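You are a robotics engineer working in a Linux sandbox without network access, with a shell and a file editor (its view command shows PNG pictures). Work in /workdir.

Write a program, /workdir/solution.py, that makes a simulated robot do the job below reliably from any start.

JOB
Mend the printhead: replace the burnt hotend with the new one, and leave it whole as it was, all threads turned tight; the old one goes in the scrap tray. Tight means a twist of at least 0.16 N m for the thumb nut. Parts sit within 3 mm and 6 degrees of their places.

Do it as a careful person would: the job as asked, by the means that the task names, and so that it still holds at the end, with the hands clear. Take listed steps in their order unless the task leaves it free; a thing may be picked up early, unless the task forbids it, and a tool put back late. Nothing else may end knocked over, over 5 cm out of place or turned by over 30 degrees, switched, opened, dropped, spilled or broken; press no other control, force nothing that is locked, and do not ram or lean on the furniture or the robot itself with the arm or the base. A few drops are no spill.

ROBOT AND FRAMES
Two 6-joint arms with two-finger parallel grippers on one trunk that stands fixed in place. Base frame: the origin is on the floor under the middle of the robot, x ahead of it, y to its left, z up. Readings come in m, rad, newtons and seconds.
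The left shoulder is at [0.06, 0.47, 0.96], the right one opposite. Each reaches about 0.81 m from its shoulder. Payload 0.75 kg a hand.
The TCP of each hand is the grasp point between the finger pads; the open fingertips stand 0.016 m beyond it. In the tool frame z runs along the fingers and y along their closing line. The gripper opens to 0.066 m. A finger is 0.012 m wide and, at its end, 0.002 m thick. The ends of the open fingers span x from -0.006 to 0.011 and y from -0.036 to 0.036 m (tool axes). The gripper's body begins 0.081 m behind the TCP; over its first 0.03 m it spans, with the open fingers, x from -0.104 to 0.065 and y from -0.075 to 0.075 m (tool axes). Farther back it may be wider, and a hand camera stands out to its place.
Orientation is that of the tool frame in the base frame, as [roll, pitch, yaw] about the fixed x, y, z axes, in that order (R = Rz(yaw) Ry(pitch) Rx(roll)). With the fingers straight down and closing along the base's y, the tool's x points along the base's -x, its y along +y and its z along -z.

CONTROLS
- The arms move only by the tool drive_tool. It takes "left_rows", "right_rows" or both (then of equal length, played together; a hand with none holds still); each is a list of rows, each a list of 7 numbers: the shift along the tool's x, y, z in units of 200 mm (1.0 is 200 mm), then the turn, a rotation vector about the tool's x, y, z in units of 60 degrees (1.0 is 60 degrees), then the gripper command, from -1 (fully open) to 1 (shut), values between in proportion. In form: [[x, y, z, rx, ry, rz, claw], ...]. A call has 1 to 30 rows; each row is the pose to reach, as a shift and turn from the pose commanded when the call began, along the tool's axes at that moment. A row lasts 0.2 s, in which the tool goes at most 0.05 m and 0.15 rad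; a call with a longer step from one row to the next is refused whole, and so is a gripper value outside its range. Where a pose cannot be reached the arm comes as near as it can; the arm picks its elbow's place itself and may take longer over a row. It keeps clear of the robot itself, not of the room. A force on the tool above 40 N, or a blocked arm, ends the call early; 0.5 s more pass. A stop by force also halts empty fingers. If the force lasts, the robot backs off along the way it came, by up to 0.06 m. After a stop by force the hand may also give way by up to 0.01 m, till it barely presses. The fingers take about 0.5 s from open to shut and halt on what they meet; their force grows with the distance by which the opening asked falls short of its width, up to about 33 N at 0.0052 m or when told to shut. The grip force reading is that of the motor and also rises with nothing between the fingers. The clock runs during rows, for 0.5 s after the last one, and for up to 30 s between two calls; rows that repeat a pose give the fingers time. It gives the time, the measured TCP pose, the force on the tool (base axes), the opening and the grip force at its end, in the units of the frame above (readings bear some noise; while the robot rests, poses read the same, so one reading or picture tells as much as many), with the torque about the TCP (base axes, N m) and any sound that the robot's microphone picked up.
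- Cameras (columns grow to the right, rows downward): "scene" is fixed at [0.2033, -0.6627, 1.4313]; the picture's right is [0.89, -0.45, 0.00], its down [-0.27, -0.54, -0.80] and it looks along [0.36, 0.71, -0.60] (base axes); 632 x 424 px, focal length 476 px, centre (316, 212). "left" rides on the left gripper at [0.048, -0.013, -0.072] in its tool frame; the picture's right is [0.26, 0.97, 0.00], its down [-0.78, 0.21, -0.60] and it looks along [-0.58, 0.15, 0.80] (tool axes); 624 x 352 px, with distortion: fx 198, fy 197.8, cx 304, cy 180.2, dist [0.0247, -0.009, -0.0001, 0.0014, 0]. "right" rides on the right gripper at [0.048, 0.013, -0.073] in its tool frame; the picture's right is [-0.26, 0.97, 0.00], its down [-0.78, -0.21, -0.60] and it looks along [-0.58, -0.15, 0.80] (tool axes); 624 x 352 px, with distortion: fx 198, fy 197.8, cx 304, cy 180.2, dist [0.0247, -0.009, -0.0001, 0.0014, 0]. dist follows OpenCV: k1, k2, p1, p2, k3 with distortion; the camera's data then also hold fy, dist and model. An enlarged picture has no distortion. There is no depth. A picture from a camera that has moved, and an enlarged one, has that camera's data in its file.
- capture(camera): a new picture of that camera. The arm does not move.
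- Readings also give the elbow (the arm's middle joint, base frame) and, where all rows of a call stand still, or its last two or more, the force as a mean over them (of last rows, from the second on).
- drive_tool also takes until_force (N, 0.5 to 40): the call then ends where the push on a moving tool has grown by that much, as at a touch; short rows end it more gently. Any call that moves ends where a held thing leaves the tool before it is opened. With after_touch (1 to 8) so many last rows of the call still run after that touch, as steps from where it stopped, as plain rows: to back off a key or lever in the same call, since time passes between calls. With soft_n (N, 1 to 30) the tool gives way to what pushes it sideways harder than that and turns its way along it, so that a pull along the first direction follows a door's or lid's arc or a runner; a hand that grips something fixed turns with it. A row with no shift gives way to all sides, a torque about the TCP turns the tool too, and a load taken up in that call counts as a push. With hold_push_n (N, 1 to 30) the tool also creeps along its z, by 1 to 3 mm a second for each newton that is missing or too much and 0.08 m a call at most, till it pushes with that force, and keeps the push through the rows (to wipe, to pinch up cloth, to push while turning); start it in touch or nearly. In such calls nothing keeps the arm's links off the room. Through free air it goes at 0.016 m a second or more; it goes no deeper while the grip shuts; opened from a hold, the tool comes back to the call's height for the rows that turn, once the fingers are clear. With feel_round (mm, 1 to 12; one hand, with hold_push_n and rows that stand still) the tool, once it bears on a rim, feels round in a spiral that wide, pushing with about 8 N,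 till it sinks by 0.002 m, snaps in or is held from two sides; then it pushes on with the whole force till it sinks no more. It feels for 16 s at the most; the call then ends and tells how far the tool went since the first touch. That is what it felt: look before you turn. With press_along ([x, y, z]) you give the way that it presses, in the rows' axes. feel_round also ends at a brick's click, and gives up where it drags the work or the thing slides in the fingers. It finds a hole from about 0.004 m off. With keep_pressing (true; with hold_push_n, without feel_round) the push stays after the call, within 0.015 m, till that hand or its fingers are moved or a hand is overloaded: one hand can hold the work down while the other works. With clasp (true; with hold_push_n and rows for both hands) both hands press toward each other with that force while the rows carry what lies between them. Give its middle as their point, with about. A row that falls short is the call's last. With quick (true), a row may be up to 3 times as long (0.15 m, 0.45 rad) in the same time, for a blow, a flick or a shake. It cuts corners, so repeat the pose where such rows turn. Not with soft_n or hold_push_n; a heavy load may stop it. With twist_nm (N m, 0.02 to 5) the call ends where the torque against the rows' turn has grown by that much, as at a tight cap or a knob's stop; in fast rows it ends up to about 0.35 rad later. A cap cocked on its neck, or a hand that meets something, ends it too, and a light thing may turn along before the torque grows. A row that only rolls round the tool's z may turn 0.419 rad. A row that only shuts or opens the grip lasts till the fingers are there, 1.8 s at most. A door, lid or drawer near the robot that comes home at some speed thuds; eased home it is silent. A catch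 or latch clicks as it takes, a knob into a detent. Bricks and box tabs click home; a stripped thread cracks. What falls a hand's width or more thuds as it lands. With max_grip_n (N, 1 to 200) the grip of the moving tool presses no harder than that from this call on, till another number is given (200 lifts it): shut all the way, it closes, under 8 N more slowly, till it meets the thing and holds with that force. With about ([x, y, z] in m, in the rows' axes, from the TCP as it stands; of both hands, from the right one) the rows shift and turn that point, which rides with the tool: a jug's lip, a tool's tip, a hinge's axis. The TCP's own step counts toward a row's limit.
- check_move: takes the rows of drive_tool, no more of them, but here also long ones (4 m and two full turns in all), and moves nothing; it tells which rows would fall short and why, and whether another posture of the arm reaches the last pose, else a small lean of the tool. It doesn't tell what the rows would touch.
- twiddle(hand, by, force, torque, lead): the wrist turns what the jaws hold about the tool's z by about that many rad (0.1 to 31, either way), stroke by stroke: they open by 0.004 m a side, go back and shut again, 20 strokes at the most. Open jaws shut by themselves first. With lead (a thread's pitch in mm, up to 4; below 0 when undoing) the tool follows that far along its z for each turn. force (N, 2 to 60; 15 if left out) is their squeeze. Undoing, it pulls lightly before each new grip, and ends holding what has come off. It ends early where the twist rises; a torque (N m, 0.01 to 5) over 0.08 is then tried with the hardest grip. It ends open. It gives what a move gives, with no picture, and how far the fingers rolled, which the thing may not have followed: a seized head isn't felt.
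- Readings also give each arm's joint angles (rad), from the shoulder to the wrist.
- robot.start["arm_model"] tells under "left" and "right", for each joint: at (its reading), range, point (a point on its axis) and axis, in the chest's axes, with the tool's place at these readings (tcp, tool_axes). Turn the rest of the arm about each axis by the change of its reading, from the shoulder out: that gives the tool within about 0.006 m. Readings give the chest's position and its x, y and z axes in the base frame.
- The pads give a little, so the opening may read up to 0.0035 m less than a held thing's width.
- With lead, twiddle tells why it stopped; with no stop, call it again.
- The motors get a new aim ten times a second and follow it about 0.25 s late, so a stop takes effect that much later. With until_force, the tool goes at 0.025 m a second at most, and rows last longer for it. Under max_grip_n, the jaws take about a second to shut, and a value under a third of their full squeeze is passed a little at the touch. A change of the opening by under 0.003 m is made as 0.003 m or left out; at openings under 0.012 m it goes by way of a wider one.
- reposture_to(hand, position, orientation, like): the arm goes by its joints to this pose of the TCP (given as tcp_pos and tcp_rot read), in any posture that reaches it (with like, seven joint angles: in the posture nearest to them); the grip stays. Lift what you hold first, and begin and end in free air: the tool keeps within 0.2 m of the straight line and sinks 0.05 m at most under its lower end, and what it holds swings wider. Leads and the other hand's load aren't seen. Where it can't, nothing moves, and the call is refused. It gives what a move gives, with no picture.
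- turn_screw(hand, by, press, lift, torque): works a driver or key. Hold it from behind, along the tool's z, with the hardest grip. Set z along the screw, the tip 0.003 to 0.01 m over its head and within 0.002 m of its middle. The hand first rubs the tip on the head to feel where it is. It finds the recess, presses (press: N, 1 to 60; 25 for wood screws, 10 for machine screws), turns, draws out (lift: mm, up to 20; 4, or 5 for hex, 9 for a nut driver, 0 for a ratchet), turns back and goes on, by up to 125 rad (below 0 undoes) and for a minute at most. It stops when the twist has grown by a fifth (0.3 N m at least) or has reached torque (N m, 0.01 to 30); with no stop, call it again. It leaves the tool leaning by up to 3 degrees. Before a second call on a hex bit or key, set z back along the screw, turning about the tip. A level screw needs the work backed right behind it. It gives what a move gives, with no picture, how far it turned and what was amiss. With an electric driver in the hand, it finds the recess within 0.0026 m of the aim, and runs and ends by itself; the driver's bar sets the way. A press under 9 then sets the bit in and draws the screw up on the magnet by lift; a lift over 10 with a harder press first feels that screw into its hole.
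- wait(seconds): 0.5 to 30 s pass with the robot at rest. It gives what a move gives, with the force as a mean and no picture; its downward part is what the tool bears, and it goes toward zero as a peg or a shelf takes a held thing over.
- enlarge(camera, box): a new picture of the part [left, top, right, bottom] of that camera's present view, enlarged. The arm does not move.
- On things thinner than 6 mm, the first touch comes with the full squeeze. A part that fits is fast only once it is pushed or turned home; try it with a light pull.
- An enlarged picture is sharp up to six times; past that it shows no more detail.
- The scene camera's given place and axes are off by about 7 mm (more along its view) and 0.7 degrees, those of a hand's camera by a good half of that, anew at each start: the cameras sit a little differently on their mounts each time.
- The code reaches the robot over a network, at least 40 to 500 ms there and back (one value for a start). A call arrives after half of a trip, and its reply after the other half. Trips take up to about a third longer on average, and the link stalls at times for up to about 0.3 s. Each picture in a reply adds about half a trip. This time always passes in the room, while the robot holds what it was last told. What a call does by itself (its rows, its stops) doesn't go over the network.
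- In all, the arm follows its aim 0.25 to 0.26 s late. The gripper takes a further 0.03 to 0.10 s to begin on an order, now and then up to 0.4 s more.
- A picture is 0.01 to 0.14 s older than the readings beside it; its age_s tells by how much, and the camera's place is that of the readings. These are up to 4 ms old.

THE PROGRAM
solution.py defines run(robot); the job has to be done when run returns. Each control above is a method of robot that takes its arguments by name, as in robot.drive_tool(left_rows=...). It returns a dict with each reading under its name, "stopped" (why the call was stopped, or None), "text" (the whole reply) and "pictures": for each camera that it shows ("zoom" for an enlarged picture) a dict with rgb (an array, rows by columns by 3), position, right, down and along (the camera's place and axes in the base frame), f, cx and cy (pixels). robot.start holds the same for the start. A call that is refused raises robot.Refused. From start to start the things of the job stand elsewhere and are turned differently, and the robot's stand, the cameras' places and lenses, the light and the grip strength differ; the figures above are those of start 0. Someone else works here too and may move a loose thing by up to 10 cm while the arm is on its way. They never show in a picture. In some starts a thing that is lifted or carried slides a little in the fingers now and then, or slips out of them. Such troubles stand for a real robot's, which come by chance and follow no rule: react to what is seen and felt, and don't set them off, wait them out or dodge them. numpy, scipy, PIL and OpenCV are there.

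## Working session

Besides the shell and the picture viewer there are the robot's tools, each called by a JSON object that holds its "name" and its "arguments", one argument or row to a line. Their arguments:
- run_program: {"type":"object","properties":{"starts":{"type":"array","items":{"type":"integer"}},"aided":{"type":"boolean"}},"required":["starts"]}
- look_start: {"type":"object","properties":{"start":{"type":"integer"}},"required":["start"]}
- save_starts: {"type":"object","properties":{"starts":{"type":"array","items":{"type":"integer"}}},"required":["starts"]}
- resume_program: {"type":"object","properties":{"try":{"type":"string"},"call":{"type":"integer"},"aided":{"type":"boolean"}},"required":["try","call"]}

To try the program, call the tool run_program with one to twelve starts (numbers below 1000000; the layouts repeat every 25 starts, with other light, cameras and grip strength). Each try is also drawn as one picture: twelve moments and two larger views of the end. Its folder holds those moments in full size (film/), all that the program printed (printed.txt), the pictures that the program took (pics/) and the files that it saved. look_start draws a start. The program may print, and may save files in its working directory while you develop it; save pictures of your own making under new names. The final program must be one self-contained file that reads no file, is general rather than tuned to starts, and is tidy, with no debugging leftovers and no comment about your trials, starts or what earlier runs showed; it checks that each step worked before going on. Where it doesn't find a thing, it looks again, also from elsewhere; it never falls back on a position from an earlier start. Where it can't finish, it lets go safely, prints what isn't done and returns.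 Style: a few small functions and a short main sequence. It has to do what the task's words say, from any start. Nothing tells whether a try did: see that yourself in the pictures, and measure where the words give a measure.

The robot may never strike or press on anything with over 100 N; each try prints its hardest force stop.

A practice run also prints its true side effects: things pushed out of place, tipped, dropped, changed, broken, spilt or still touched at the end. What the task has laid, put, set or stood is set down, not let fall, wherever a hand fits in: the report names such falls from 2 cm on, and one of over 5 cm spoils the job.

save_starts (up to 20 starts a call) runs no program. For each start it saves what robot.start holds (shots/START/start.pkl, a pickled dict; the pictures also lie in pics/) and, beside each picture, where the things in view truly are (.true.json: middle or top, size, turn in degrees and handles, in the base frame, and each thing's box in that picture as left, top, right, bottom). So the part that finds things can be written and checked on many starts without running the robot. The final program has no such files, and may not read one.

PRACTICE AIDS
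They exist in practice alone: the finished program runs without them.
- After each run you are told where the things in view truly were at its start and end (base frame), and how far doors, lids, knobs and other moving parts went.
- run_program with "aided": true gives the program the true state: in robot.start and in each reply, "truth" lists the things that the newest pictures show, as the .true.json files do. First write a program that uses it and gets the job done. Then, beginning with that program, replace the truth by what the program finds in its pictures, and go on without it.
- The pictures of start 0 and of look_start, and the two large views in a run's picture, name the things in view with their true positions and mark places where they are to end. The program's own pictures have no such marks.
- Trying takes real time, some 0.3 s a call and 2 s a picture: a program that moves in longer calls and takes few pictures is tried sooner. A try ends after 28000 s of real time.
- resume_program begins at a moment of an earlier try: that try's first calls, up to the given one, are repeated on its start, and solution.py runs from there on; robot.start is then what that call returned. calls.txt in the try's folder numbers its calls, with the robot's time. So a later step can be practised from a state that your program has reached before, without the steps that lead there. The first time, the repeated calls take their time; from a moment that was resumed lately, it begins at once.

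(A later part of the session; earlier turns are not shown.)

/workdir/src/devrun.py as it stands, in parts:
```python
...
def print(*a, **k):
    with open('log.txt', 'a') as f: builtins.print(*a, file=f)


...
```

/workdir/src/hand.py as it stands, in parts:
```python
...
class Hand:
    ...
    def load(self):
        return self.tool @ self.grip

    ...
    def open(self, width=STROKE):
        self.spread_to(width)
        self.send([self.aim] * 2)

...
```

```bash
cd /workdir; cat src/devrun.py src/cfg.py b.sh r.sh tmp/sub.py tmp/m1.py tmp/sf.py; cat tmp/mock.py; ls runs | tail -20; nproc; free -g
```

```text
import os, pickle, sys, time, traceback
np.set_printoptions(precision=2, suppress=True, linewidth=200)
FITS = []
import builtins
def print(*a, **k):
    with open('log.txt', 'a') as f: builtins.print(*a, file=f)


class Spy:
    def __init__(s, robot, n=0):
        s.r, s.n, s.start, s.Refused, s.truth, s.log = robot, n, robot.start, robot.Refused, robot.start.get('truth'), []

    time = 0

    def __getattr__(s, name):
        if name.startswith('__'): raise AttributeError(name)
        def call(**k):
            s.n += 1
            r = getattr(s.r, name)(**k)
            s.truth = r.get('truth') or s.truth; s.time = r.get('time') or s.time
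            for p in r.get('pictures', {}).values(): p['call'] = s.n
            s.log.append((s.n, name, k, {a: b for a, b in r.items() if a != 'pictures'}))
            if name != 'enlarge': s.last = r
            odd = [l for l in r['text'].split('\n') if not l.startswith(('time', 'left_', 'right_', 'chest', 'left joints', 'right joints', 'pictures', 'truth'))]
            if name != 'enlarge' and (odd or r['stopped']): print('  #', s.n, name, r['stopped'], odd)
            return r
        return call


_pi = Picture.__init__
def _init(self, data):
    _pi(self, data); self.call = data.get('call', 0); self.data = {k: v for k, v in data.items() if k != 'rgb'}
Picture.__init__ = _init
NAMES = {id(v): k for k, v in list(globals().items()) if isinstance(v, Model)}
NAMES.update({id(v): f'F{k}' for k, v in FINGERS.items()})
_loc = Picture.locate
def _locate(self, group, prior, cov, others=(), **k):
    T, c, m = _loc(self, group, prior, cov, others, **k)
    FITS.append(dict(call=self.call, data=self.data, group=[(NAMES[id(a)], A) for a, A in group], prior=prior, cov=cov, T=T, post=c, match=m,
                     others=[(NAMES[id(a)], A, g) for a, A, g in others]))
    return T, c, m
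Picture.locate = _locate


def dump(spy):
    pickle.dump(FITS, open('fits.pkl', 'wb')); pickle.dump(spy.log, open('log.pkl', 'wb'))


class Pk(pickle.Pickler):
    def persistent_id(s, o):
        if isinstance(o, Model): return NAMES[id(o)]
        if isinstance(o, Spy): return 'spy'
        if isinstance(o, type) and o.__module__ == __name__: return o.__name__
        return None


def checkpoint(state, spy, tag):
    with open(f'state_{tag}.pkl', 'wb') as f: Pk(f).dump((spy.n, state))
    print(f'== checkpoint {tag} call {spy.n} time {spy.time}')


def restore(path, spy):
    class Up(pickle.Unpickler):
        def persistent_load(s, k):
            return spy if k == 'spy' else FINGERS[int(k[1:])] if k in ('F1', 'F-1') else globals()[k]
    spy.n, state = Up(open(path, 'rb')).load()
    return state


def err(hand, T):
    d = gap(T, hand.tool)
    return np.r_[d[:3] * 1000, d[3:] / DEG]


def run(robot):
    spy = Spy(robot)
    try: main(spy)
    except Exception as e:
        print(traceback.format_exc()); builtins.print('CRASH', spy.n, repr(e))
    finally: dump(spy)


def truth(robot, name):
    return [t for t in robot.truth or [] if name.split()[-1] in t['name'] and (name.split()[-1] not in ('fan', 'hotend') or t['name'].endswith(name))]


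def report(robot, bench, thing):
    T = bench.where(thing)
    c = apply(T, (0.01 * (thing is bench.stand), 0, thing.height / 2))
    ts = sorted(truth(robot, thing.name), key=lambda t: norm(np.array(t.get('centre', t.get('top'))) - c))
    print('   ', thing.name, 'at', c * 1000, round(yaw_of(T) / DEG, 1), '| true', *[(t.get('centre', t.get('top')), t['yaw'], t.get('tilt')) for t in ts[:1]])


_match = Bench.match
def _m(self, hand, picture, thing, start=None):
    ok = _match(self, hand, picture, thing, start); f = FITS[-1]
    d = gap(f['prior'], f['T']); R = hand.camera[:3, :3]
    print(f"  match {hand.robot.n} {thing.name} {f['match']:.2f}", R @ d[:3] * 1000, R @ d[3:] / DEG, f'f={picture.f[0]:.0f}')
    return ok
Bench.match = _m
_cl = Hand.check_load
def _c(self):
    g = self.grip; ok = _cl(self); d = gap(g, self.grip)
    print(f"  load {self.robot.n} {self.held.name} {FITS[-1]['match']:.2f}", d[:3] * 1000, d[3:] / DEG, 'open', self.opening)
    return ok
Hand.check_load = _c
_sv = Bench.survey
def _s(self, hand, thing):
    spots = _sv(self, hand, thing); print('  survey', hand.robot.n, thing.name, [(p * 1000).round() for p in spots]); return spots
Bench.survey = _s
SHOTS = []


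def shoot(hand, points, tag):
    pic = hand.photo(points)
    SHOTS.append(dict(tag=tag, call=pic.call, data=pic.data, camera=hand.camera, tool=hand.tool, opening=hand.opening, mount=hand.belief[hand.mount], truth=hand.robot.truth))
    pickle.dump(SHOTS, open('shots.pkl', 'wb'))
    return pic


def refresh(bench, robot):
    for t, f in zip(bench.things, Bench(Dummy(robot)).things):
        for k in ('model', 'colour', 'patch', 'turns', 'seat', 'width', 'hold', 'rise', 'squeeze'): setattr(t, k, getattr(f, k))


class Dummy:
    def __init__(s, robot): s.start = pickle.load(open('/workdir/shots/0/start.pkl', 'rb'))


def traced(name):
    f = globals()[name]
    def g(bench, hand, *a, **k):
        print(f'> {name} call {hand.robot.n} t={hand.robot.time}', hand.side, *[x.name for x in a if isinstance(x, Thing)])
        r = f(bench, hand, *a, **k)
        if name == 'sight': print('    on stand', gap(hand.held.home, r) * [1e3, 1e3, 1e3, 1 / DEG, 1 / DEG, 1 / DEG], 'F', hand.reply[hand.side + '_wrist_force'])
        if name == 'wring': print('    wring', r, [(l[3]['left_wrist_torque'][2]) for l in hand.robot.log[-13:] if l[1] == 'drive_tool'])
        return r
    globals()[name] = g
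for _n in ('pick_up', 'set_down', 'sight', 'wring', 'do_up', 'undo', 'seat', 'recover'): traced(_n)
_in = Bench.inspect
def _i(self, hand, part, near, cov):
    r = _in(self, hand, part, near, cov)
    print(f"  inspect {hand.robot.n} {part.name} {FITS[-1]['match']:.2f}", None if r is None else gap(part.home, r) * [1e3, 1e3, 1e3, 1 / DEG, 1 / DEG, 1 / DEG]); return r
Bench.inspect = _i
_rc = Bench.recognise
def _r(self, hand, thing, spot):
    r = _rc(self, hand, thing, spot); print('  recognise', hand.robot.n, thing.name, (spot * 1000).round(), r); return r
Bench.recognise = _r


def main(robot):
    if RESUME:
        bench, first = restore(RESUME, robot); refresh(bench, robot)
    else:
        bench, first = Bench(robot), 0
    for k, (step, *args) in list(enumerate(plan(bench)))[first:LAST]:
        print(f'=== {k} {step.__name__}', *[a.name for a in args])
        attempt(bench, step, *args)
        for a in args: report(robot, bench, a)
        checkpoint((bench, k + 1), robot, k + 1)
    make_way(bench, bench.left)
    builtins.print('DONE', robot.n, robot.time)


_fo = Hand.follow
def _f(self, joints, free=True):
    q0, sag, play = self.q.copy(), self.sag.copy(), self.play.copy()
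    _fo(self, joints, free)
    d = gap(self.chain.forward(joints[-1])[0] @ pose((0, 0, TIP)), self.chain.forward(self.q)[0] @ pose((0, 0, TIP)))
    with open('moves.txt', 'a') as f:
        builtins.print(self.robot.n, self.side[0], len(joints), int(free), 'go', np.round((joints[-1] - q0) * 1e3).astype(int), 'short', np.round((joints[-1] - self.q) * 1e3).astype(int),
                       'mm', (d[:3] * 1e3).round(1), 'sag', np.round(sag * 1e3).astype(int), 'play', np.round(play * 1e3).astype(int), file=f)
Hand.follow = _f

RESUME, LAST = '/workdir/runs/020_start13/state_9.pkl', None
#!/bin/bash
cd /workdir; cat src/vis.py src/est.py src/parts.py src/hand.py src/bench.py src/job.py "$@" > solution.py; python3 -c "import solution"
#!/bin/bash
# r.sh [state.pkl|-] [last]
cd /workdir; R=None; [ -n "$1" ] && [ "$1" != "-" ] && R="'/workdir/runs/$1'"; echo -e "\nRESUME, LAST = $R, ${2:-None}" > src/cfg.py; ./b.sh src/devrun.py src/cfg.py
def sub(f,*pairs):
    s=open(f'/workdir/src/{f}.py').read()
    for a,b in pairs:
        assert a in s,(f,a)
        s=s.replace(a,b)
    open(f'/workdir/src/{f}.py','w').write(s)
def cut(f,a,b,new):
    s=open(f'/workdir/src/{f}.py').read()
    i=s.index(a);j=s.index(b,i+1) if b else len(s)
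    open(f'/workdir/src/{f}.py','w').write(s[:i]+new+s[j:])
from sf import *
globals().update({k:v for k,v in S.__dict__.items() if not k.startswith('__')})
def ortho(pic,T,z,x0,x1,y0,y1,res=8,grid=5,plane='z'):
    xs=x0+(np.arange((x1-x0)*res))/res;ys=y1-(np.arange((y1-y0)*res))/res
    Xg,Yg=np.meshgrid(xs,ys);Z=np.full_like(Xg,z)
    P=np.stack({'z':[Xg,Yg,Z],'y':[Xg,Z,Yg],'x':[Z,Xg,Yg]}[plane],-1)*MM
    im=pic.sample(pic.rgb,pic.project(apply(T,P)))
    im=(255*(im/255.)**0.6).astype(np.uint8)
    for x in range(int(np.ceil(x0/grid))*grid,x1,grid):
        im[::5,(x-x0)*res]=(0,255,255);cv2.putText(im,str(x),((x-x0)*res+2,10),0,0.4,(255,0,255))
    for y in range(int(np.ceil((y0+1)/grid))*grid,y1+1,grid):
        im[(y1-y)*res,::5]=(0,255,255);cv2.putText(im,str(y),(2,(y1-y)*res-2),0,0.4,(255,0,255))
    return im
r='018_start13'; SH=shots(r)
def pose_of(s,name): return inv(s['camera'])@[v for k,v in s['poses'].items() if k.startswith(name)][0]
if __name__=='__main__':
    ims=[]
    def st(k):
        s=SH[k];pic=picof(r,s);T=pose_of(s,'stand')
        T,c,m=pic.locate([(STAND,pose())],T,spread(2,.5),sure=.9);print(k,m);return pic,T
    pic,T=st(18); ims.append(ortho(pic,T,30,-48,28,-27,27))
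    pic,T=st(23); ims.append(ortho(pic,T,30,-48,28,-27,27))
    pic,T=st(20); ims.append(ortho(pic,T,-15,-48,28,10,64,plane='y'))
    s=SH[11];pic=picof(r,s);T=pose_of(s,'burnt'); ims.append(ortho(pic,T,24,-44,32,-27,27));ims.append(ortho(pic,T,12,-44,32,-27,27))
    s=SH[13];pic=picof(r,s);T=pose_of(s,'burnt'); ims.append(ortho(pic,T,-12,-44,32,-15,39,plane='y'))
    mont(ims,'a.png',3)
"show fits: sf.py run cols call..."
import sys,pickle,glob,re
sys.path[:0]=['/workdir','/workdir/tmp']
import numpy as np,cv2
from PIL import Image
import types
S=types.ModuleType('S');sys.modules['S']=S
exec(''.join(open(f'/workdir/src/{f}.py').read() for f in('vis','est','parts','hand','bench','job')),S.__dict__)
from mont import mont
np.set_printoptions(precision=2,suppress=True,linewidth=200)
def model(n): return S.FINGERS[int(n[1:])] if n in('F1','F-1') else getattr(S,n)
def rundir(r): return r if '/' in r else glob.glob(f'/workdir/runs/{r}*')[0]
def picof(run,f):
    import json
    d=rundir(run)
    for j in sorted(glob.glob(d+'/pics/*_zoom.json')):
        if j not in _J: _J[j]=json.load(open(j))
    c=[j for j in _J if j.startswith(d+'/') and np.allclose(_J[j]['position'],f['data']['position'],atol=1e-6) and all(abs(_J[j][k]-f['data'][k])<1e-6 for k in('cx','cy','f','age_s'))]
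    return S.Picture(dict(f['data'],rgb=np.array(Image.open(c[0][:-4]+'png').convert('RGB'))))
_J={}
def fits(run): return pickle.load(open(rundir(run)+'/fits.pkl','rb'))
def unpack(f): return [(model(n),A) for n,A in f['group']],[(model(n),A,g) for n,A,g in f['others']]
def overlay(pic,items,scale=1,g=0.75):
    im=cv2.resize((255*(pic.rgb/255.)**g).astype(np.uint8),None,fx=scale,fy=scale,interpolation=cv2.INTER_CUBIC)
    for k,(grp,T,oth) in enumerate(items):
        P,t,w=pic.showing(grp,T,oth)
        for p in (pic.project(S.apply(T,P[w>0]))+0.5)*scale-0.5:
            cv2.circle(im,tuple(np.round(p*16).astype(int)),10,[(0,255,255),(255,0,255),(0,255,0)][k%3],-1,cv2.LINE_AA,4)
    return im
def show(run,calls,cols=3,scale=1,plain=False):
    F=fits(run);ims=[]
    for c in calls:
        fs=[f for f in F if f['call']==c]
        last={}
        for f in fs:
            k=f['group'][0][0]
            if k not in last or f['match']>=last[k]['match']: last[k]=f
        pic=picof(run,fs[0])
        im=overlay(pic,[] if plain else [(unpack(f)[0],f['T'],unpack(f)[1]) for f in last.values()],scale)
        cv2.putText(im,f'{c} '+' '.join(f"{k}:{f['match']:.2f}" for k,f in last.items()),(4,16),0,0.55,(255,0,0),2);ims.append(im)
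    mont(ims,'/workdir/tmp/a.png',cols)
if __name__=='__main__':
    a=[x for x in sys.argv[1:] if not x.startswith('-')]
    show(a[0],[int(x) for x in a[2:]],int(a[1]),1.5 if '-b' in sys.argv else 1,'-p' in sys.argv)
def shots(run): return pickle.load(open(rundir(run)+'/shots.pkl','rb'))
"kinematic mock: perfect arms, truth instead of pictures"
import sys,pickle,json,glob,time
sys.path.insert(0,'/workdir/tmp')
from sf import S
globals().update({k:v for k,v in S.__dict__.items() if not k.startswith('__')})
def layout(n):
    out={}
    for f in glob.glob(f'/workdir/shots/{n}/pics/*.true.json'):
        j=json.load(open(f)); j=j['things'] if isinstance(j,dict) and 'things' in j else j
        for t in j: out[t['name']]=t
    return out
class Mock:
    def __init__(s,n):
        s.start=pickle.load(open(f'/workdir/shots/{n}/start.pkl','rb')); s.r=dict(s.start,text='',stopped=None); s.t=0; s.calls=0; s.hands={}; s.width=0;s.log=[]
    def drive_tool(s,left_rows=None,right_rows=None,**k):
        side='left' if left_rows else 'right'; rows=left_rows or right_rows; h=s.hands[side]
        assert len(rows)<=30
        q=h.aim.copy(); T=h.chain.forward(q)[0]
        ja=np.zeros(7); ja[h.chain.index]=q
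        s.r=dict(s.r); s.r[side+'_tcp_pos']=T[:3,3]; s.r[side+'_tcp_rot']=Rotation.from_matrix(T[:3,:3]).as_euler('xyz'); s.r[side+'_joint angles']=ja
        s.r[side+'_opening']=max(s.width,(1-rows[-1][6])/2*0.066); s.t+=0.7+0.2*len(rows); s.calls+=1; s.r['time']=s.t
        return s.r
Hand.SAG=np.zeros(6); Hand.PLAY=np.zeros(6)+1e-6
def setup(n):
    m=Mock(n); b=Bench(m); m.hands=dict(left=b.left,right=b.right)
    t=layout(n)
    return m,b,t
Bench.look=lambda *a:None
Hand.check_load=lambda *a:True
Hand.grips=lambda *a:True
Hand.calibrate=lambda *a:True
Bench.inspect=lambda s,h,p,near,cov:near
S.wring=lambda *a:True
S.do_up=lambda *a:None
def find(s,hand,thing,first=0):
    if thing not in s.belief.value:
        g=t[{'stand':'print head stand'}.get(thing.name,thing.name)]
        if thing is s.stand: s.note(thing,planar(*g['centre'][:2],BENCH,g['yaw']*DEG)@pose((-.01,0,0)),1,1)
        elif thing is s.tray: s.note(thing,planar(*g.get('centre',g.get('top'))[:2],MAT_TOP,g['yaw']*DEG),1,1)
        else: s.note(thing,planar(*g['centre'][:2],MAT_TOP,(g['yaw']-180)*DEG)@pose((.007,0,0)),1,1)
    T=hand.vantage(np.r_[s.belief[thing][:2,3],BENCH],.32)
    if T is not None: s.travel(hand,T)
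    thing.known=True
Bench.find=find
_pu=S.pick_up
def pu(b,h,th,grip):
    if th.model is HOTEND and th.on_stand is None:
        z=grip[:3,2];note.append(f"{(b.where(th)[:2,3]*100).round()} {h.side[0]} tilt {np.arccos(-z[2])/DEG:.0f} az {(np.arctan2(-grip[0,1],grip[1,1])/DEG+180)%360:.0f}")
    _pu(b,h,th,grip)
S.pick_up=pu
if __name__=='__main__':
  for n in map(int,sys.argv[1:]) if sys.argv[1:] else range(25):
    m,b,t=setup(n); t0=time.time();note=[]
    if any(k not in t for k in('print head stand','print head board','new hotend','scrap tray')): print(n,'no truth'); continue
    g=t['print head board'];b.mat.rim=(apply(planar(*g['centre'],g['yaw']*DEG),outline(540,300,1,0,n=2)*MM)[:,:2]/MM).astype(np.float32)
    try:
        for step,*a in plan(b):
            step(b,*a)
            if step is take_off: note.append(tuple((b.where(a[0])[:2,3]*100).round().astype(int).tolist()))
        print(n,np.round(b.where(b.stand)[:2,3],2),*note,round(m.t),m.calls,round(time.time()-t0,1))
    except Trouble as e: print(n,np.round(b.where(b.stand)[:2,3],2),*note,'TROUBLE',e,step.__name__,[x.name for x in a])
010_start13
011_start13
012_start13
013_start13
014_start13
015_start13
016_start13
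017_start1
017_start10
017_start13
017_start15
017_start19
017_start23
017_start4
017_start8
018_start13
019_start13
019_start4
020_start13
021_start13
2
               total        used        free      shared  buff/cache   available
Mem:               3           0           3           0           0           3
Swap:              0           0           0
```

```bash
cd /workdir/runs/021_start13; ls; cat log.txt | cut -c1-220 | head -150
```

```text
calls.txt
film
film.png
fits.pkl
log.pkl
log.txt
moves.txt
pics
printed.txt
solution.py
state_10.pkl
state_11.pkl
=== 9 put_on new hotend
> pick_up call 215 t=0 left new hotend
  match 217 new hotend 0.91 [-1.44 -0.6   0.78] [-0.3   0.01 -0.52] f=769
  match 219 new hotend 0.90 [-0.09 -0.12  0.29] [-0.06  0.02 -0.08] f=802
  load 231 new hotend 0.82 [-0.65  0.02  0.13] [ 0.22  0.17 -0.47] open 0.0495
> set_down call 231 t=447.1 left
  load 233 new hotend 0.88 [ 0.06 -0.02  0.02] [ 0.12  0.28 -0.11] open 0.0495
  match 237 new hotend 0.91 [-0.28  0.36 -0.6 ] [ 0.04 -0.02  0.22] f=786
> pick_up call 237 t=458.0 left new hotend
  match 239 new hotend 0.88 [ 1.74 -0.1   0.29] [ 0.06 -0.33  0.36] f=606
  match 241 new hotend 0.87 [ 0.16 -0.51  0.08] [-0.03 -0.15  0.02] f=561
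  load 253 new hotend 0.87 [-0.73  0.12  0.88] [ 0.17 -0.48  0.05] open 0.0229
> seat call 253 t=485.5 left new hotend
> sight call 254 t=490.3 left
  load 255 new hotend 0.90 [-0.12  0.12  0.16] [-0.16 -0.09 -0.06] open 0.0229
  match 256 stand 0.92 [-1.85 -0.34 -0.63] [-0.04  0.28  0.12] f=353
    on stand [ 1.96 -1.25 76.15  0.5  -0.58  0.21] F [7.3, -4.0, -1.1]
> sight call 257 t=493.6 left
  load 258 new hotend 0.87 [ 0.17 -0.32 -0.19] [0.35 0.17 0.06] open 0.0229
  match 259 stand 0.90 [-0.68 -0.25 -0.48] [-0.03  0.11 -0.03] f=278
    on stand [-1.53 -2.73 18.47  0.09 -0.33 -0.05] F [-5.1, 2.6, -2.1]
> sight call 265 t=505.4 left
  load 266 new hotend 0.89 [-0.07 -0.11 -0.06] [ 0.28 -0.19  0.16] open 0.0229
  match 267 stand 0.91 [-0.24 -0.14 -0.15] [-0.08  0.    0.05] f=260
    on stand [ 0.54  1.02 10.64  0.66  0.04  0.05] F [-1.7, 0.2, 0.8]
> sight call 268 t=507.5 left
  load 269 new hotend 0.91 [ 0.04 -0.01  0.05] [ 0.13  0.11 -0.07] open 0.0229
  match 270 stand 0.89 [ 0.    0.03 -0.27] [-0.03  0.03  0.01] f=275
    on stand [ 0.92  0.82 19.26  0.93 -0.21  0.14] F [1.7, -1.3, -1.1]
> sight call 271 t=509.6 left
  load 272 new hotend 0.87 [ 0.   -0.03 -0.04] [ 0.23 -0.01  0.08] open 0.0229
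  match 273 stand 0.92 [-0.07 -0.16  0.05] [-0.04 -0.01 -0.02] f=269
    on stand [ 0.28 -0.04 14.34  0.28 -0.22  0.01] F [3.7, -1.2, -0.7]
> sight call 279 t=520.8 left
  load 280 new hotend 0.89 [-0.07 -0.05  0.02] [ 0.05 -0.13  0.07] open 0.0229
  match 281 stand 0.91 [-0.04 -0.19 -0.14] [-0.04  0.    0.01] f=256
    on stand [-0.49  0.23  7.07  0.32  0.08 -0.22] F [5.6, -1.0, -0.5]
  match 285 stand 0.89 [0.06 0.4  0.11] [0.02 0.01 0.08] f=328
  inspect 286 new hotend 0.94 [ 0.1   0.45 -0.51  0.12  0.79 -0.01]
    new hotend at [499.92 307.86 771.86] -88.8 | true ([0.501, 0.309, 0.772], 94.0, 90)
== checkpoint 10 call 286 time 526.3
=== 10 put_on air duct
> pick_up call 286 t=526.3 left air duct
  match 288 air duct 0.99 [-0.15  0.01  0.3 ] [-0.02 -0.   -0.02] f=849
  match 290 air duct 0.98 [-0.16 -0.3  -0.37] [-0.03  0.02 -0.01] f=791
  load 296 air duct 0.99 [0.47 0.01 0.06] [-0.17 -0.03  0.25] open 0.0513
> seat call 296 t=540.3 left air duct
> sight call 297 t=543.2 left
  load 298 air duct 0.99 [ 0.08 -0.01 -0.27] [0.12 0.02 0.09] open 0.0513
  match 299 stand 0.92 [-0.4   0.08 -0.08] [ 0.09  0.13 -0.04] f=431
    on stand [-0.28 -2.08 73.63  0.11 -0.11 -0.23] F [2.1, -0.9, -1.4]
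> sight call 300 t=546.5 left
  load 301 air duct 0.99 [-0.07  0.02  0.17] [ 0.06 -0.08 -0.02] open 0.0513
  match 302 stand 0.86 [-1.   -0.02 -0.37] [ 0.06  0.15 -0.09] f=352
    on stand [-0.66  2.18 10.71  0.39 -0.07  0.1 ] F [4.9, -1.3, -1.3]
> sight call 308 t=558.5 left
  load 309 air duct 0.91 [-0.05 -0.01  0.21] [-0.05  0.02 -0.02] open 0.0513
  match 310 stand 0.88 [-0.19 -0.19 -0.42] [ 0.03  0.11 -0.11] f=335
    on stand [-0.32  0.02  2.74  0.07 -0.25  0.18] F [-2.6, -0.4, -1.4]
  # 312 drive_tool None ['heard: snap']
  match 315 stand 0.00 [0. 0. 0.] [0. 0. 0.] f=370
  match 315 stand 0.00 [0. 0. 0.] [0. 0. 0.] f=370
  match 315 stand 0.00 [0. 0. 0.] [0. 0. 0.] f=370
Trying again: the stand is not where it was.
> recover call 315 t=568.3 left
> recover call 317 t=572.0 right
  survey 320 stand [array([519., 254., 796.])]
  match 321 stand 0.98 [ 0.09 -0.04  1.02] [-0.02  0.1   0.16] f=290
  recognise 321 stand [519. 254. 796.] True
  inspect 323 air duct 0.98 [-0.23 -1.33 -0.06 -0.09 -0.62 -0.14]
    air duct at [504.54 345.59 775.46] -90.2 | true ([0.504, 0.34, 0.776], -90.0, 0)
== checkpoint 11 call 323 time 584.4
=== 11 put_on clamp plate
> pick_up call 323 t=584.4 left clamp plate
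  match 325 clamp plate 0.99 [-0.05  0.26 -1.58] [0.01 0.07 0.02] f=540
  match 327 clamp plate 0.98 [ 0.06 -0.11 -0.  ] [ 0.   -0.03 -0.01] f=509
  load 337 clamp plate 1.00 [1.32 0.01 1.19] [ 0.12  0.08 -0.06] open 0.0534
> seat call 337 t=606.7 left clamp plate
  # 338 drive_tool stopped in row 6 (left hand): the held thing left the tool; the commanded pose is now the measured one ['stopped in row 6 (left hand): the held thing left the tool; the commanded pose is now the measur
Trying again: stopped in row 6 (left hand): the held thing left the tool; the commanded pose is now the measured one.
> recover call 338 t=609.6 left
> recover call 339 t=611.6 right
  inspect 342 clamp plate 0.46 None
  survey 344 clamp plate [array([575., 377., 747.]), array([584., 472., 747.])]
  recognise 345 clamp plate [575. 377. 747.] False
  recognise 346 clamp plate [584. 472. 747.] False
  survey 348 clamp plate [array([574., 376., 747.]), array([584., 473., 747.])]
  recognise 349 clamp plate [574. 376. 747.] False
  recognise 350 clamp plate [584. 473. 747.] False
  survey 352 clamp plate [array([583., 370., 747.])]
  recognise 353 clamp plate [583. 370. 747.] False
  survey 355 clamp plate [array([572., 375., 747.]), array([581., 473., 747.])]
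  recognise 356 clamp plate [572. 375. 747.] False
  recognise 357 clamp plate [581. 473. 747.] False
  survey 359 clamp plate [array([585., 468., 747.]), array([576., 379., 747.])]
  recognise 360 clamp plate [576. 379. 747.] False
  recognise 361 clamp plate [585. 468. 747.] False
  survey 363 clamp plate [array([573., 376., 747.])]
  recognise 364 clamp plate [573. 376. 747.] False
  survey 366 clamp plate [array([573., 377., 747.])]
  recognise 367 clamp plate [573. 377. 747.] False
  survey 369 clamp plate [array([579., 386., 747.]), array([584., 474., 747.])]
  recognise 370 clamp plate [579. 386. 747.] False
  recognise 371 clamp plate [584. 474. 747.] False
  survey 373 clamp plate [array([572., 389., 747.]), array([579., 473., 747.])]
  recognise 374 clamp plate [572. 389. 747.] False
  recognise 375 clamp plate [579. 473. 747.] False
  survey 377 clamp plate [array([582., 473., 747.])]
  recognise 378 clamp plate [582. 473. 747.] False
  survey 380 clamp plate [array([584., 470., 747.]), array([574., 374., 747.])]
  recognise 381 clamp plate [574. 374. 747.] False
  recognise 382 clamp plate [584. 470. 747.] False
  survey 384 clamp plate [array([584., 470., 747.]), array([574., 374., 747.])]
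  recognise 385 clamp plate [574. 374. 747.] False
  recognise 386 clamp plate [584. 470. 747.] False
  survey 388 clamp plate []
  survey 390 clamp plate [array([579., 471., 747.])]
  recognise 391 clamp plate [579. 471. 747.] False
  survey 393 clamp plate []
Trying again: the clamp plate is nowhere to be seen.
> recover call 393 t=690.9 left
> recover call 393 t=690.9 right
  inspect 396 clamp plate 0.48 None
  survey 398 clamp plate [array([575., 376., 747.]), array([584., 472., 747.])]
  recognise 399 clamp plate [575. 376. 747.] False
  recognise 400 clamp plate [584. 472. 747.] False
  survey 402 clamp plate [array([574., 376., 747.]), array([584., 473., 747.])]
  recognise 403 clamp plate [574. 376. 747.] False
  recognise 404 clamp plate [584. 473. 747.] False
  survey 406 clamp plate [array([587., 367., 747.])]
  recognise 407 clamp plate [587. 367. 747.] False
  survey 409 clamp plate [array([572., 375., 747.]), array([581., 473., 747.])]
  recognise 410 clamp plate [572. 375. 747.] False
  recognise 411 clamp plate [581. 473. 747.] False
  survey 413 clamp plate [array([585., 468., 747.]), array([576., 379., 747.])]
  recognise 414 clamp plate [576. 379. 747.] False
  recognise 415 clamp plate [585. 468. 747.] False
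  survey 417 clamp plate [array([573., 376., 747.])]
  recognise 418 clamp plate [573. 376. 747.] False
  survey 420 clamp plate [array([573., 377., 747.])]
  recognise 421 clamp plate [573. 377. 747.] False
  survey 423 clamp plate [array([579., 387., 747.]), array([584., 474., 747.])]
  recognise 424 clamp plate [579. 387. 747.] False
  recognise 425 clamp plate [584. 474. 747.] False
  survey 427 clamp plate [array([572., 389., 747.]), array([579., 473., 747.])]
  recognise 428 clamp plate [572. 389. 747.] False
  recognise 429 clamp plate [579. 473. 747.] False
  survey 431 clamp plate [array([580., 474., 747.])]
  recognise 432 clamp plate [580. 474. 747.] False
  survey 434 clamp plate [array([584., 470., 747.]), array([574., 375., 747.])]
```

```bash
cd /workdir/runs/021_start13; cat moves.txt | cut -c1-200 | head -70; cat printed.txt | tail; sed -n 300,345p calls.txt | cut -c1-200
```

```text
216 l 12 1 go [ 447  723 -522 -283 -960  408] short [  8 -11  16 -10 -13  15] mm [ 2.9  4.2 -3.5] sag [-1 -9  0  4 -1  0] play [ 1 22  7  4  4  2]
218 l 2 1 go [  5  14  20   1 -49   3] short [ -2  -3   3  22  -1 -23] mm [ 0.7  0.4 -0.3] sag [  4 -16   9  -2  -9   9] play [ 2 21  6  3  6  2]
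220 l 1 1 go [ -3   1  -4  30   0 -31] short [-2 -3  2  9  0 -7] mm [-0.2 -0.3 -1.3] sag [  3 -17  10   4  -9   3] play [ 2 20  7  6  6  2]
221 l 1 1 go [-2 -3  2  9  0  0] short [-1 -3 -9  4  5 -8] mm [-2.1  0.5 -5.2] sag [  2 -18  11   8  -9   0] play [ 2 19  6  6  6  4]
222 l 1 1 go [ -1  -4  -5   0   0 -16] short [-1 -4 -4  1  6  1] mm [-1.3 -0.3 -3.8] sag [  2 -19   7  10  -9   0] play [ 3 20  4  6  6  4]
223 l 1 1 go [ -1  -2 -10   0  12   0] short [ 0 -3 -1  9  0 -9] mm [-0.1  0.9 -2.1] sag [  1 -21   6  10  -9   1] play [ 3 21  5  6  6  4]
224 l 1 1 go [ -1  18  -8   6 -13   0] short [-1 -3 12 -9 -7  6] mm [ 0.4 -1.7  1.7] sag [  1 -22   5  10  -9   1] play [ 3 22  6  6  6  4]
225 l 1 1 go [ 0 -1  6 -9  0  0] short [ 1  0 -8 -3  4  1] mm [-1.   1.1 -2.8] sag [  1 -23  10   6 -12   3] play [ 3 21  4  4  8  6]
226 l 1 1 go [ 0 -1 -5  0  0  0] short [ 0  0 -1  0  4  1] mm [-0.  -0.5  0.1] sag [  1 -23   7   5 -12   3] play [ 3 21  4  5  8  6]
227 l 1 1 go [-1 -1  2  0  0  9] short [  1   0   3  11   5 -10] mm [1.9 0.  1.8] sag [  1 -23   7   5 -12   3] play [ 3 21  4  5  8  6]
228 l 1 1 go [  2  -2   7   0   0 -10] short [ 0 -2  1  8  4 -2] mm [ 0.5 -0.2 -0.5] sag [  2 -23   8   5 -12  -1] play [ 3 21  5  5  8  3]
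230 l 2 0 go [  0 -21   7   8  13  -9] short [-1 -3  0  3 -2  1] mm [-0.7  0.5 -2.5] sag [  1 -24   8   5 -12  -2] play [ 2 22  5  5  8  3]
232 l 18 1 go [ -197    20   -47  1100   883 -2180] short [-2  0  2  4  6 -1] mm [ 0.8 -1.  -0.3] sag [  1 -24   8   5 -12  -2] play [ 2 22  5  5  8  3]
234 l 3 0 go [ -4  30 -16  11   0 -14] short [ 0  0 10  4  3 -5] mm [ 3.1 -0.5  2.5] sag [  0 -24   9   7  -9  -2] play [ 3 22  6  5  9  3]
236 l 2 0 go [  0 -52  15  -6  25  28] short [ 0  2 -2  6  3 -1] mm [ 0.8  1.  -0.1] sag [  0 -24   9   7  -9  -2] play [ 3 22  6  5  9  3]
238 l 20 1 go [ 255   37 -275 -808  167 2517] short [ -1 -11  22   7  -9   4] mm [ 1.5 -0.4  0.2] sag [  0 -24   9   7  -9  -2] play [ 3 22  6  5  9  3]
240 l 2 1 go [ -1   8  41   2 -51  10] short [  4   4 -17  -3  13  -2] mm [ 0.5  1.8 -2.9] sag [ -1 -29  18  11 -14   0] play [ 3 25  7  4 10  4]
242 l 1 1 go [ 3 -3  2  0  0  0] short [ 0  6 14  2 -9 -4] mm [ 2.2 -1.2  7.6] sag [  1 -27  12  10  -7   0] play [ 1 26  4  4  8  3]
243 l 1 1 go [ 1  5 15  0 -9  0] short [ 1 -4  4 -2 -9  1] mm [-1.2  1.4 -1.6] sag [  1 -25  17  10  -7   0] play [ 1 24  8  4  8  3]
244 l 1 1 go [ 1 -4  3  0 -9  0] short [-1 10 -8  1  3 -1] mm [-0.2 -0.9  3.7] sag [  1 -27  19  10 -10   0] play [ 2 23  9  4 10  3]
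245 l 1 1 go [-1  8 -4  0  0  0] short [ 2  2  4 -2 -3  4] mm [1.2 0.4 2.3] sag [  1 -22  15  10  -9   0] play [ 1 20  7  4  9  3]
246 l 2 1 go [  3  16   8  -4 -21  -2] short [ 2 -4  3  0 -2  1] mm [ 0.2  1.  -1.9] sag [  2 -22  17  10  -9   0] play [ 1 21  6  4  9  3]
247 l 1 1 go [ 1 -4  1  0  0  0] short [-1  2 -2 -1 -3 -3] mm [-1.3 -0.2  0.5] sag [  2 -23  18  10 -10   0] play [ 2 19  6  4  9  3]
248 l 1 1 go [-2  4 -6  0  0  0] short [  0   0  17  -2 -12   0] mm [ 0.9 -1.6  5.1] sag [  2 -23  17  10 -10   0] play [ 1 19  6  4  9  3]
249 l 1 1 go [ -1  -4  25   0 -16   0] short [ 0 -5 -9 -2  6  2] mm [-1.6  1.  -5.7] sag [  2 -23  23  10 -10   0] play [ 2 19  4  4  9  3]
250 l 1 1 go [ 0 -9  0  0  0  0] short [-1 -8  1  1 -1 -1] mm [-1.4  0.8 -4.5] sag [  2 -25  20  10  -7   0] play [ 1 20  4  4  7  3]
252 l 2 0 go [  0 -11 -11   0  22   0] short [  0  -6  20   1 -18  -2] mm [-0.1 -0.1  2.4] sag [  1 -28  20  10  -7   0] play [ 2 23  4  4  7  3]
254 l 13 1 go [-355 -678 1034    6 -358 1218] short [ -4  13 -14  -8  11  -4] mm [-2.  -2.7  2.3] sag [  1 -28  20  10  -7   0] play [ 2 23  4  4  7  3]
257 l 7 1 go [  -2  109   38   -6 -136   -4] short [  1  12 -11  -4  -4   4] mm [-3.   0.8  2.8] sag [ -1 -20  12   6  -1  -3] play [ 2 21  4  2  6  2]
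260 l 1 1 go [  1  20 -17   0   0   0] short [ 0  2 -7 -1  2 -2] mm [-1.8  0.3 -0.7] sag [ -1 -13   7   5  -3  -1] play [ 2 22  4  3  7  2]
261 l 1 1 go [-1  1 -5  0  0  0] short [-1  0  0 -1 -4  1] mm [-1.1 -0.4 -0. ] sag [ -1 -13   5   5  -3  -1] play [ 2 23  6  3  7  2]
262 l 1 1 go [ 2  2 -3 -8  0  0] short [ 1  1 -4 -3  3 -1] mm [-0.7  0.  -0.7] sag [ -1 -13   5   5  -3  -1] play [ 2 23  6  3  7  2]
263 l 1 1 go [-1 -1 -1  0  0  0] short [-1  2  0  0 -1 -4] mm [-0.2 -0.4  0.7] sag [ -1 -12   3   3  -3  -1] play [ 2 23  7  4  7  2]
264 l 1 1 go [-1  2 -1  0  0  0] short [ 1  3 -3 -4  4  3] mm [ 0.2 -0.5  0.7] sag [ -1 -12   3   3  -3  -1] play [ 3 23  7  4  7  2]
265 l 4 0 go [  2  15  -1  -7 -10   3] short [-2  7  1  3 -1 -9] mm [ 1.1 -0.9  3.6] sag [ -1 -11   2   3  -3  -1] play [ 2 24  8  4  7  2]
268 l 1 0 go [  0 -15  -4   0  19   0] short [-1  1  0  0  2 -1] mm [ 0.4 -0.8  0.6] sag [ -1 -11   2   3  -3  -1] play [ 2 24  8  4  7  2]
271 l 1 1 go [ -2  16 -12   3  13  -6] short [ 0 -2  3 -3 -1  0] mm [ 0.4 -0.6 -0.2] sag [ -1 -11   2   3  -3  -1] play [ 2 24  8  4  7  2]
274 l 1 1 go [-1  2 -1  0  0  0] short [-1  0  4  0  2 -1] mm [ 1.6 -1.   0.9] sag [ -1 -11   3   2  -4  -1] play [ 2 23  7  3  7  2]
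275 l 1 1 go [-1  3 -2  0  9  0] short [ 1  0 -2  2  5 -4] mm [ 0.3  0.8 -0.8] sag [ -1 -11   5   2  -4  -1] play [ 3 23  6  3  7  2]
276 l 1 1 go [ 2 -2  1  0  0  0] short [ 2  3 -5  0  2 -3] mm [-0.6  1.1  0.1] sag [ -1 -12   4   2  -2  -1] play [ 2 23  7  3  8  2]
277 l 1 1 go [ 2  2 -3  0  0  0] short [-1  1 -2  1  4 -5] mm [ 0.1 -0.4 -0. ] sag [  0 -10   2   2  -2  -1] play [ 3 22  5  3  8  2]
278 l 1 1 go [ -1   4  -7   0  10 -11] short [ 0 -3  0  2 -5 -2] mm [-1.2  0.8 -1.3] sag [ -1 -10   1   2  -2  -1] play [ 2 22  6  3  8  2]
279 l 3 0 go [  0   9   3   3 -20  -2] short [ 0  2 -2  1  4  1] mm [ 0.6 -0.   0.3] sag [ -1 -11   1   2  -4  -2] play [ 2 22  6  3  7  2]
282 l 2 0 go [  0  20  -2   4 -14   1] short [0 3 0 1 2 1] mm [ 1.  -0.4  1.7] sag [ -1 -11   1   2  -4  -2] play [ 2 22  6  3  7  2]
284 l 3 1 go [  6 -97 -18 -17 113  15] short [ 2  2 -4 -1  5  0] mm [0.3 0.5 0.1] sag [ -1 -11   1   2  -4  -2] play [ 2 22  6  3  7  2]
287 l 5 1 go [-353   90  -18   -4  -68 -347] short [ 1  2 -6 -9 -2  7] mm [-2.2 -1.  -0.3] sag [  0 -10  -1   2   0  -2] play [ 3 21  5  3  6  3]
289 l 2 1 go [  2  33  -1 -10 -36   9] short [-2 -1  6 -1 -1 -2] mm [ 2.  -1.4  0.9] sag [ 1 -8 -3 -2 -1  3] play [ 3 22  7  6  6  2]
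291 l 1 1 go [-2  0  4  0  0  0] short [-3 -1  0  1  1 -2] mm [-0.2 -1.3 -0.7] sag [ 0 -9 -1 -2 -2  2] play [ 2 21  5  6  6  2]
292 l 2 1 go [ -1  29   2  -4 -30   1] short [ 1  5 -4 -2  3 -4] mm [0.3 0.1 1.5] sag [-1 -9 -1 -2 -2  2] play [ 3 21  5  6  6  2]
293 l 1 1 go [ 0  4 -1  0  0  0] short [ 1 -1  0 -1 -2  1] mm [-0.5  0.2 -0.4] sag [-1 -7 -2 -3  0  0] play [ 3 23  4  6  5  2]
295 l 2 0 go [  0 -20  -2   0  22   0] short [ 0  0 -2 -2 -2  1] mm [-1.1 -0.2 -0.6] sag [-1 -7 -2 -3  0  0] play [ 3 22  4  6  5  2]
297 l 6 1 go [ 270 -206   42   -9  164  270] short [-2  1 -5  1  0  0] mm [-1.6 -0.  -0.7] sag [-1 -7 -2 -3  0  0] play [ 3 22  4  6  5  2]
300 l 7 1 go [   0  117   41   -1 -156    5] short [ 1 -4  8  1 -1  2] mm [2.3 0.1 0.3] sag [-2 -6 -4 -3  0  0] play [ 3 22  5  6  5  2]
303 l 1 1 go [3 3 3 0 0 0] short [ 1  0 -1  1  0 -1] mm [-0.   0.9 -0.1] sag [-2 -8 -1 -2 -1  1] play [ 3 22  8  6  5  3]
304 l 1 1 go [ 2  0 -1  0  0  0] short [ 1  0  1  3 -1 -3] mm [0.7 1.  0.2] sag [-1 -8 -1 -2 -1  1] play [ 3 22  7  6  5  3]
305 l 1 1 go [3 0 1 0 0 0] short [ 0  0  1  4 -6 -6] mm [-0.5  0.7  0.4] sag [-1 -8 -1 -2 -1  1] play [ 3 22  7  6  5  3]
306 l 1 1 go [-3  3 -3 10  0 -9] short [ 1 -1  4 -1 -2  1] mm [1.2 0.1 0.6] sag [-1 -8  0 -2 -1  1] play [ 3 22  7  6  5  3]
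307 l 1 1 go [1 0 3 0 0 0] short [-1  1  0  3 -3 -2] mm [-0.5  0.   0.3] sag [ 0 -9  1 -3 -1  1] play [ 3 22  6  5  5  2]
308 l 4 0 go [ -1  10   9   2 -27  -1] short [ 1  0  3 -3 -2  3] mm [ 0.9 -0.1  0.8] sag [-1 -9  2 -3 -1  1] play [ 2 22  6  5  5  2]
311 l 1 0 go [ 3 11 -1 -5 -7  2] short [-1  5  4  2 -7 -2] mm [ 1.2 -0.3  3.4] sag [-1 -9  2 -3 -1  1] play [ 2 22  6  5  5  2]
314 l 3 1 go [   2 -115  -32   -2  159    0] short [  0 -62  -4   1  24 -18] mm [ -5.3   1.9 -29.1] sag [-1 -9  2 -3 -1  1] play [ 2 22  6  5  5  2]
317 l 5 0 go [   0 -110  -64    0  174    0] short [ -1 -33 -13   2  21 -14] mm [ -3.3   1.  -18.5] sag [ -1 -18   0  -2   8  -5] play [ 2 20  5  5  4  2]
319 l 16 1 go [   58  -147  -187     2   266 -1915] short [ -2 -23 -26   0  23 -13] mm [ -2.2  -0.3 -18. ] sag [ -1 -18   0  -2   8  -5] play [ 2 20  5  5  4  2]
322 l 4 1 go [ -82  181   80    1 -287  -12] short [  0 -24  -2   5   8  -4] mm [ -1.7   1.7 -12. ] sag [ -2 -27  -9  -2  17 -13] play [ 2 22  6  5  5  3]
324 l 15 1 go [-134  297 -343    6   25 1722] short [  3 -21  13  -2  -7   2] mm [-1.   1.2 -7.8] sag [ -2 -36 -11   0  22 -14] play [ 2 20  6  6  5  5]
326 l 1 1 go [  4  13  10  -4 -37   4] short [ 2 -6  2  5 -4 -1] mm [-1.3  1.9 -2.9] sag [  0 -45  -3  -1  19 -13] play [ 2 19  5  6  3  5]
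328 l 1 1 go [ 5 -5 -1  0  0  0] short [ 2 -8  4  1  4  0] mm [ 0.5  1.  -3.5] sag [  0 -47  -2   1  18 -14] play [ 2 17  6  4  4  4]
329 l 1 1 go [  2 -10   7   0   0   0] short [  2 -10   5   0   0  -1] mm [-0.2  0.9 -3.9] sag [  1 -51  -1   1  18 -14] play [ 3 19  4  4  4  4]
330 l 1 1 go [  2 -10   5   0   0   0] short [ 0 -4 -5  2  1 -1] mm [-2.4  0.5 -3.5] sag [  2 -54   1   1  18 -14] play [ 3 22  6  4  4  4]
331 l 1 1 go [ 0 -4 -4  0  0  0] short [-3  3 -5  4  3 -5] mm [-0.9 -0.6 -0.1] sag [  2 -56  -1   1  18 -14] play [ 3 23  4  4  4  4]
CRASH 610 Trouble('too many tries')
300 546.5 s drive_tool
301 546.7 s enlarge
302 546.9 s enlarge
303 549.5 s drive_tool
304 551.1 s drive_tool
305 552.9 s drive_tool
306 554.6 s drive_tool
307 556.3 s drive_tool
308 558.5 s drive_tool
309 558.6 s enlarge
310 558.8 s enlarge
311 561.4 s drive_tool
312 565.0 s drive_tool
313 566.2 s drive_tool
314 568.3 s drive_tool
315 568.4 s enlarge
316 569.6 s drive_tool
317 572.0 s drive_tool
318 573.3 s drive_tool
319 577.9 s drive_tool
320 578.0 s enlarge
321 578.3 s enlarge
322 584.4 s drive_tool
323 584.5 s enlarge
324 589.5 s drive_tool
325 589.6 s enlarge
326 591.4 s drive_tool
327 591.5 s enlarge
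328 593.2 s drive_tool
329 594.9 s drive_tool
330 596.5 s drive_tool
331 598.2 s drive_tool
332 600.0 s drive_tool
333 601.6 s drive_tool
334 603.3 s drive_tool
335 604.9 s drive_tool
336 606.7 s drive_tool
337 606.8 s enlarge
338 609.6 s drive_tool
339 611.6 s drive_tool
340 612.9 s drive_tool
341 617.4 s drive_tool
342 617.5 s enlarge
343 620.3 s drive_tool
344 620.4 s enlarge
345 620.7 s enlarge
```

```bash
cd /workdir/runs/021_start13; python3 -c "
import pickle,numpy as np
np.set_printoptions(precision=4,suppress=True,linewidth=200)
L=pickle.load(open('log.pkl','rb'))
for n,name,k,r in L:
    if n in (311,312,313,314,335,336,338,339):
        print(n,name,{a:b for a,b in k.items() if 'rows' not in a}); 
        if n in(338,): print(np.array(k['left_rows']))
        print('   ',r['left_tcp_pos'],r['left_tcp_rot'],r['left_wrist_force'],r['left_opening'],r['left_grip_force']); print('   ',[l for l in r['text'].split('\n') if not l.startswith(('time','left_','right_','chest'))])
"; tail -n +71 moves.txt | head -8
```

```text
311 drive_tool {}
    [0.5004, 0.3435, 0.7985] [-3.131, -0.031, -1.482] [-0.8, -1.2, 4.2] 0.0513 33.1
    ["left joints allow a turn about the tool's z of: [4.887, -1.047]"]
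312 drive_tool {'hold_push_n': 26}
    [0.5043, 0.3429, 0.7964] [-3.108, -0.04, -1.499] [-14.7, 4.5, 29.3] 0.0514 32.5
    ["left joints allow a turn about the tool's z of: [4.887, -1.047]", 'heard: snap']
313 drive_tool {}
    [0.5026, 0.3435, 0.7822] [-3.122, -0.035, -1.484] [-4.3, 1.9, 3.3] 0.066 0.1
    ["left joints allow a turn about the tool's z of: [4.887, -1.047]"]
314 drive_tool {}
    [0.4947, 0.3446, 0.8131] [3.11, -0.016, -1.472] [0.2, -0.5, -3.5] 0.066 0.1
    ["left joints allow a turn about the tool's z of: [4.887, -1.047]"]
335 drive_tool {'max_grip_n': 20}
    [0.6006, 0.4032, 0.76] [-3.126, -0.029, -1.496] [-0.3, 0.1, -0.6] 0.0534 17.5
    ["left joints allow a turn about the tool's z of: [4.712, -1.222]"]
336 drive_tool {}
    [0.6004, 0.4039, 0.7682] [-3.126, -0.028, -1.498] [4.6, 0.3, -1.3] 0.0534 18.1
    ["left joints allow a turn about the tool's z of: [4.712, -1.222]"]
338 drive_tool {}
[[-0.0005 -0.0193 -0.0532  0.0203  0.0036  0.0013  1.    ]
 [ 0.001  -0.0179 -0.1054  0.0202  0.0039  0.0019  1.    ]
 [ 0.1087  0.092  -0.1776  0.0168  0.011   0.0002  1.    ]
 [ 0.2049  0.2038 -0.3     0.006   0.0125  0.0033  1.    ]
 [ 0.3023  0.2979 -0.3262  0.0103  0.0172  0.0051  1.    ]
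 [ 0.3968  0.4095 -0.4584 -0.0009  0.0182  0.009   1.    ]
 [ 0.4938  0.5032 -0.456   0.0026  0.0235  0.0107  1.    ]
 [ 0.4938  0.5032 -0.456   0.0026  0.0235  0.0107  1.    ]
 [ 0.4938  0.5032 -0.456   0.0026  0.0235  0.0107  1.    ]
 [ 0.4802  0.5067 -0.4111 -0.0145  0.0117  0.0141  1.    ]]
    [0.5265, 0.3256, 0.8487] [-3.137, -0.033, -1.503] [-1.9, 0.9, -0.3] 0.0084 0.1
    ["left joints allow a turn about the tool's z of: [4.887, -1.047]", 'stopped in row 6 (left hand): the held thing left the tool; the commanded pose is now the measured one']
339 drive_tool {}
    [0.5247, 0.3258, 0.8753] [3.136, -0.033, -1.505] [2.5, -0.6, -0.9] 0.0 5.5
    ["left joints allow a turn about the tool's z of: [4.887, -1.047]"]
332 l 2 1 go [ -4  24 -11   7  -9  -6] short [-1 -3  5  2 -1  0] mm [ 0.7 -0.1 -0.5] sag [  0 -55  -3   1  18 -14] play [ 2 23  6  4  4  4]
333 l 1 1 go [ 0 -3  4  0  0  0] short [ 0  2 -7 -1  2  1] mm [-1.9  0.2 -1.1] sag [  0 -56  -1   1  17 -13] play [ 3 22  5  5  4  4]
334 l 1 1 go [ 0  1 -6  0  0  0] short [ 0  0  2  1 -4 -1] mm [0.1 0.2 0.7] sag [  0 -56  -4   1  17 -13] play [ 3 21  4  5  4  4]
336 l 2 0 go [  0 -18   0   0  19   0] short [ 1 -2 -2  1  4  2] mm [-0.2  0.8 -1.8] sag [  0 -56  -3   1  17 -13] play [ 3 21  4  5  4  4]
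339 l 3 0 go [  0 -44 -39   0  83   0] short [ 1 -8 -7 -3  5  2] mm [-1.9  0.4 -5.6] sag [  0 -56  -3   1  17 -13] play [ 3 21  4  5  4  4]
341 l 15 1 go [   40     3   -22    -4     8 -1889] short [  1 -10   0   1   2   2] mm [-0.3  0.7 -5.2] sag [  0 -56  -3   1  17 -13] play [ 3 21  4  5  4  4]
343 l 4 1 go [ -57 -156 -113    1  260    1] short [  0  13 -30  -1  14  -5] mm [-4.5  0.9 -3.2] sag [  1 -60  -3   2  18 -12] play [ 3 18  4  5  5  4]
347 l 1 1 go [-68  -6   0  -1   1  -6] short [ -3   4 -19   0   7  -1] mm [-3.5 -0.4 -3.7] sag [  1 -52 -12   1  27 -14] play [ 3 17  6  4  6  3]
```

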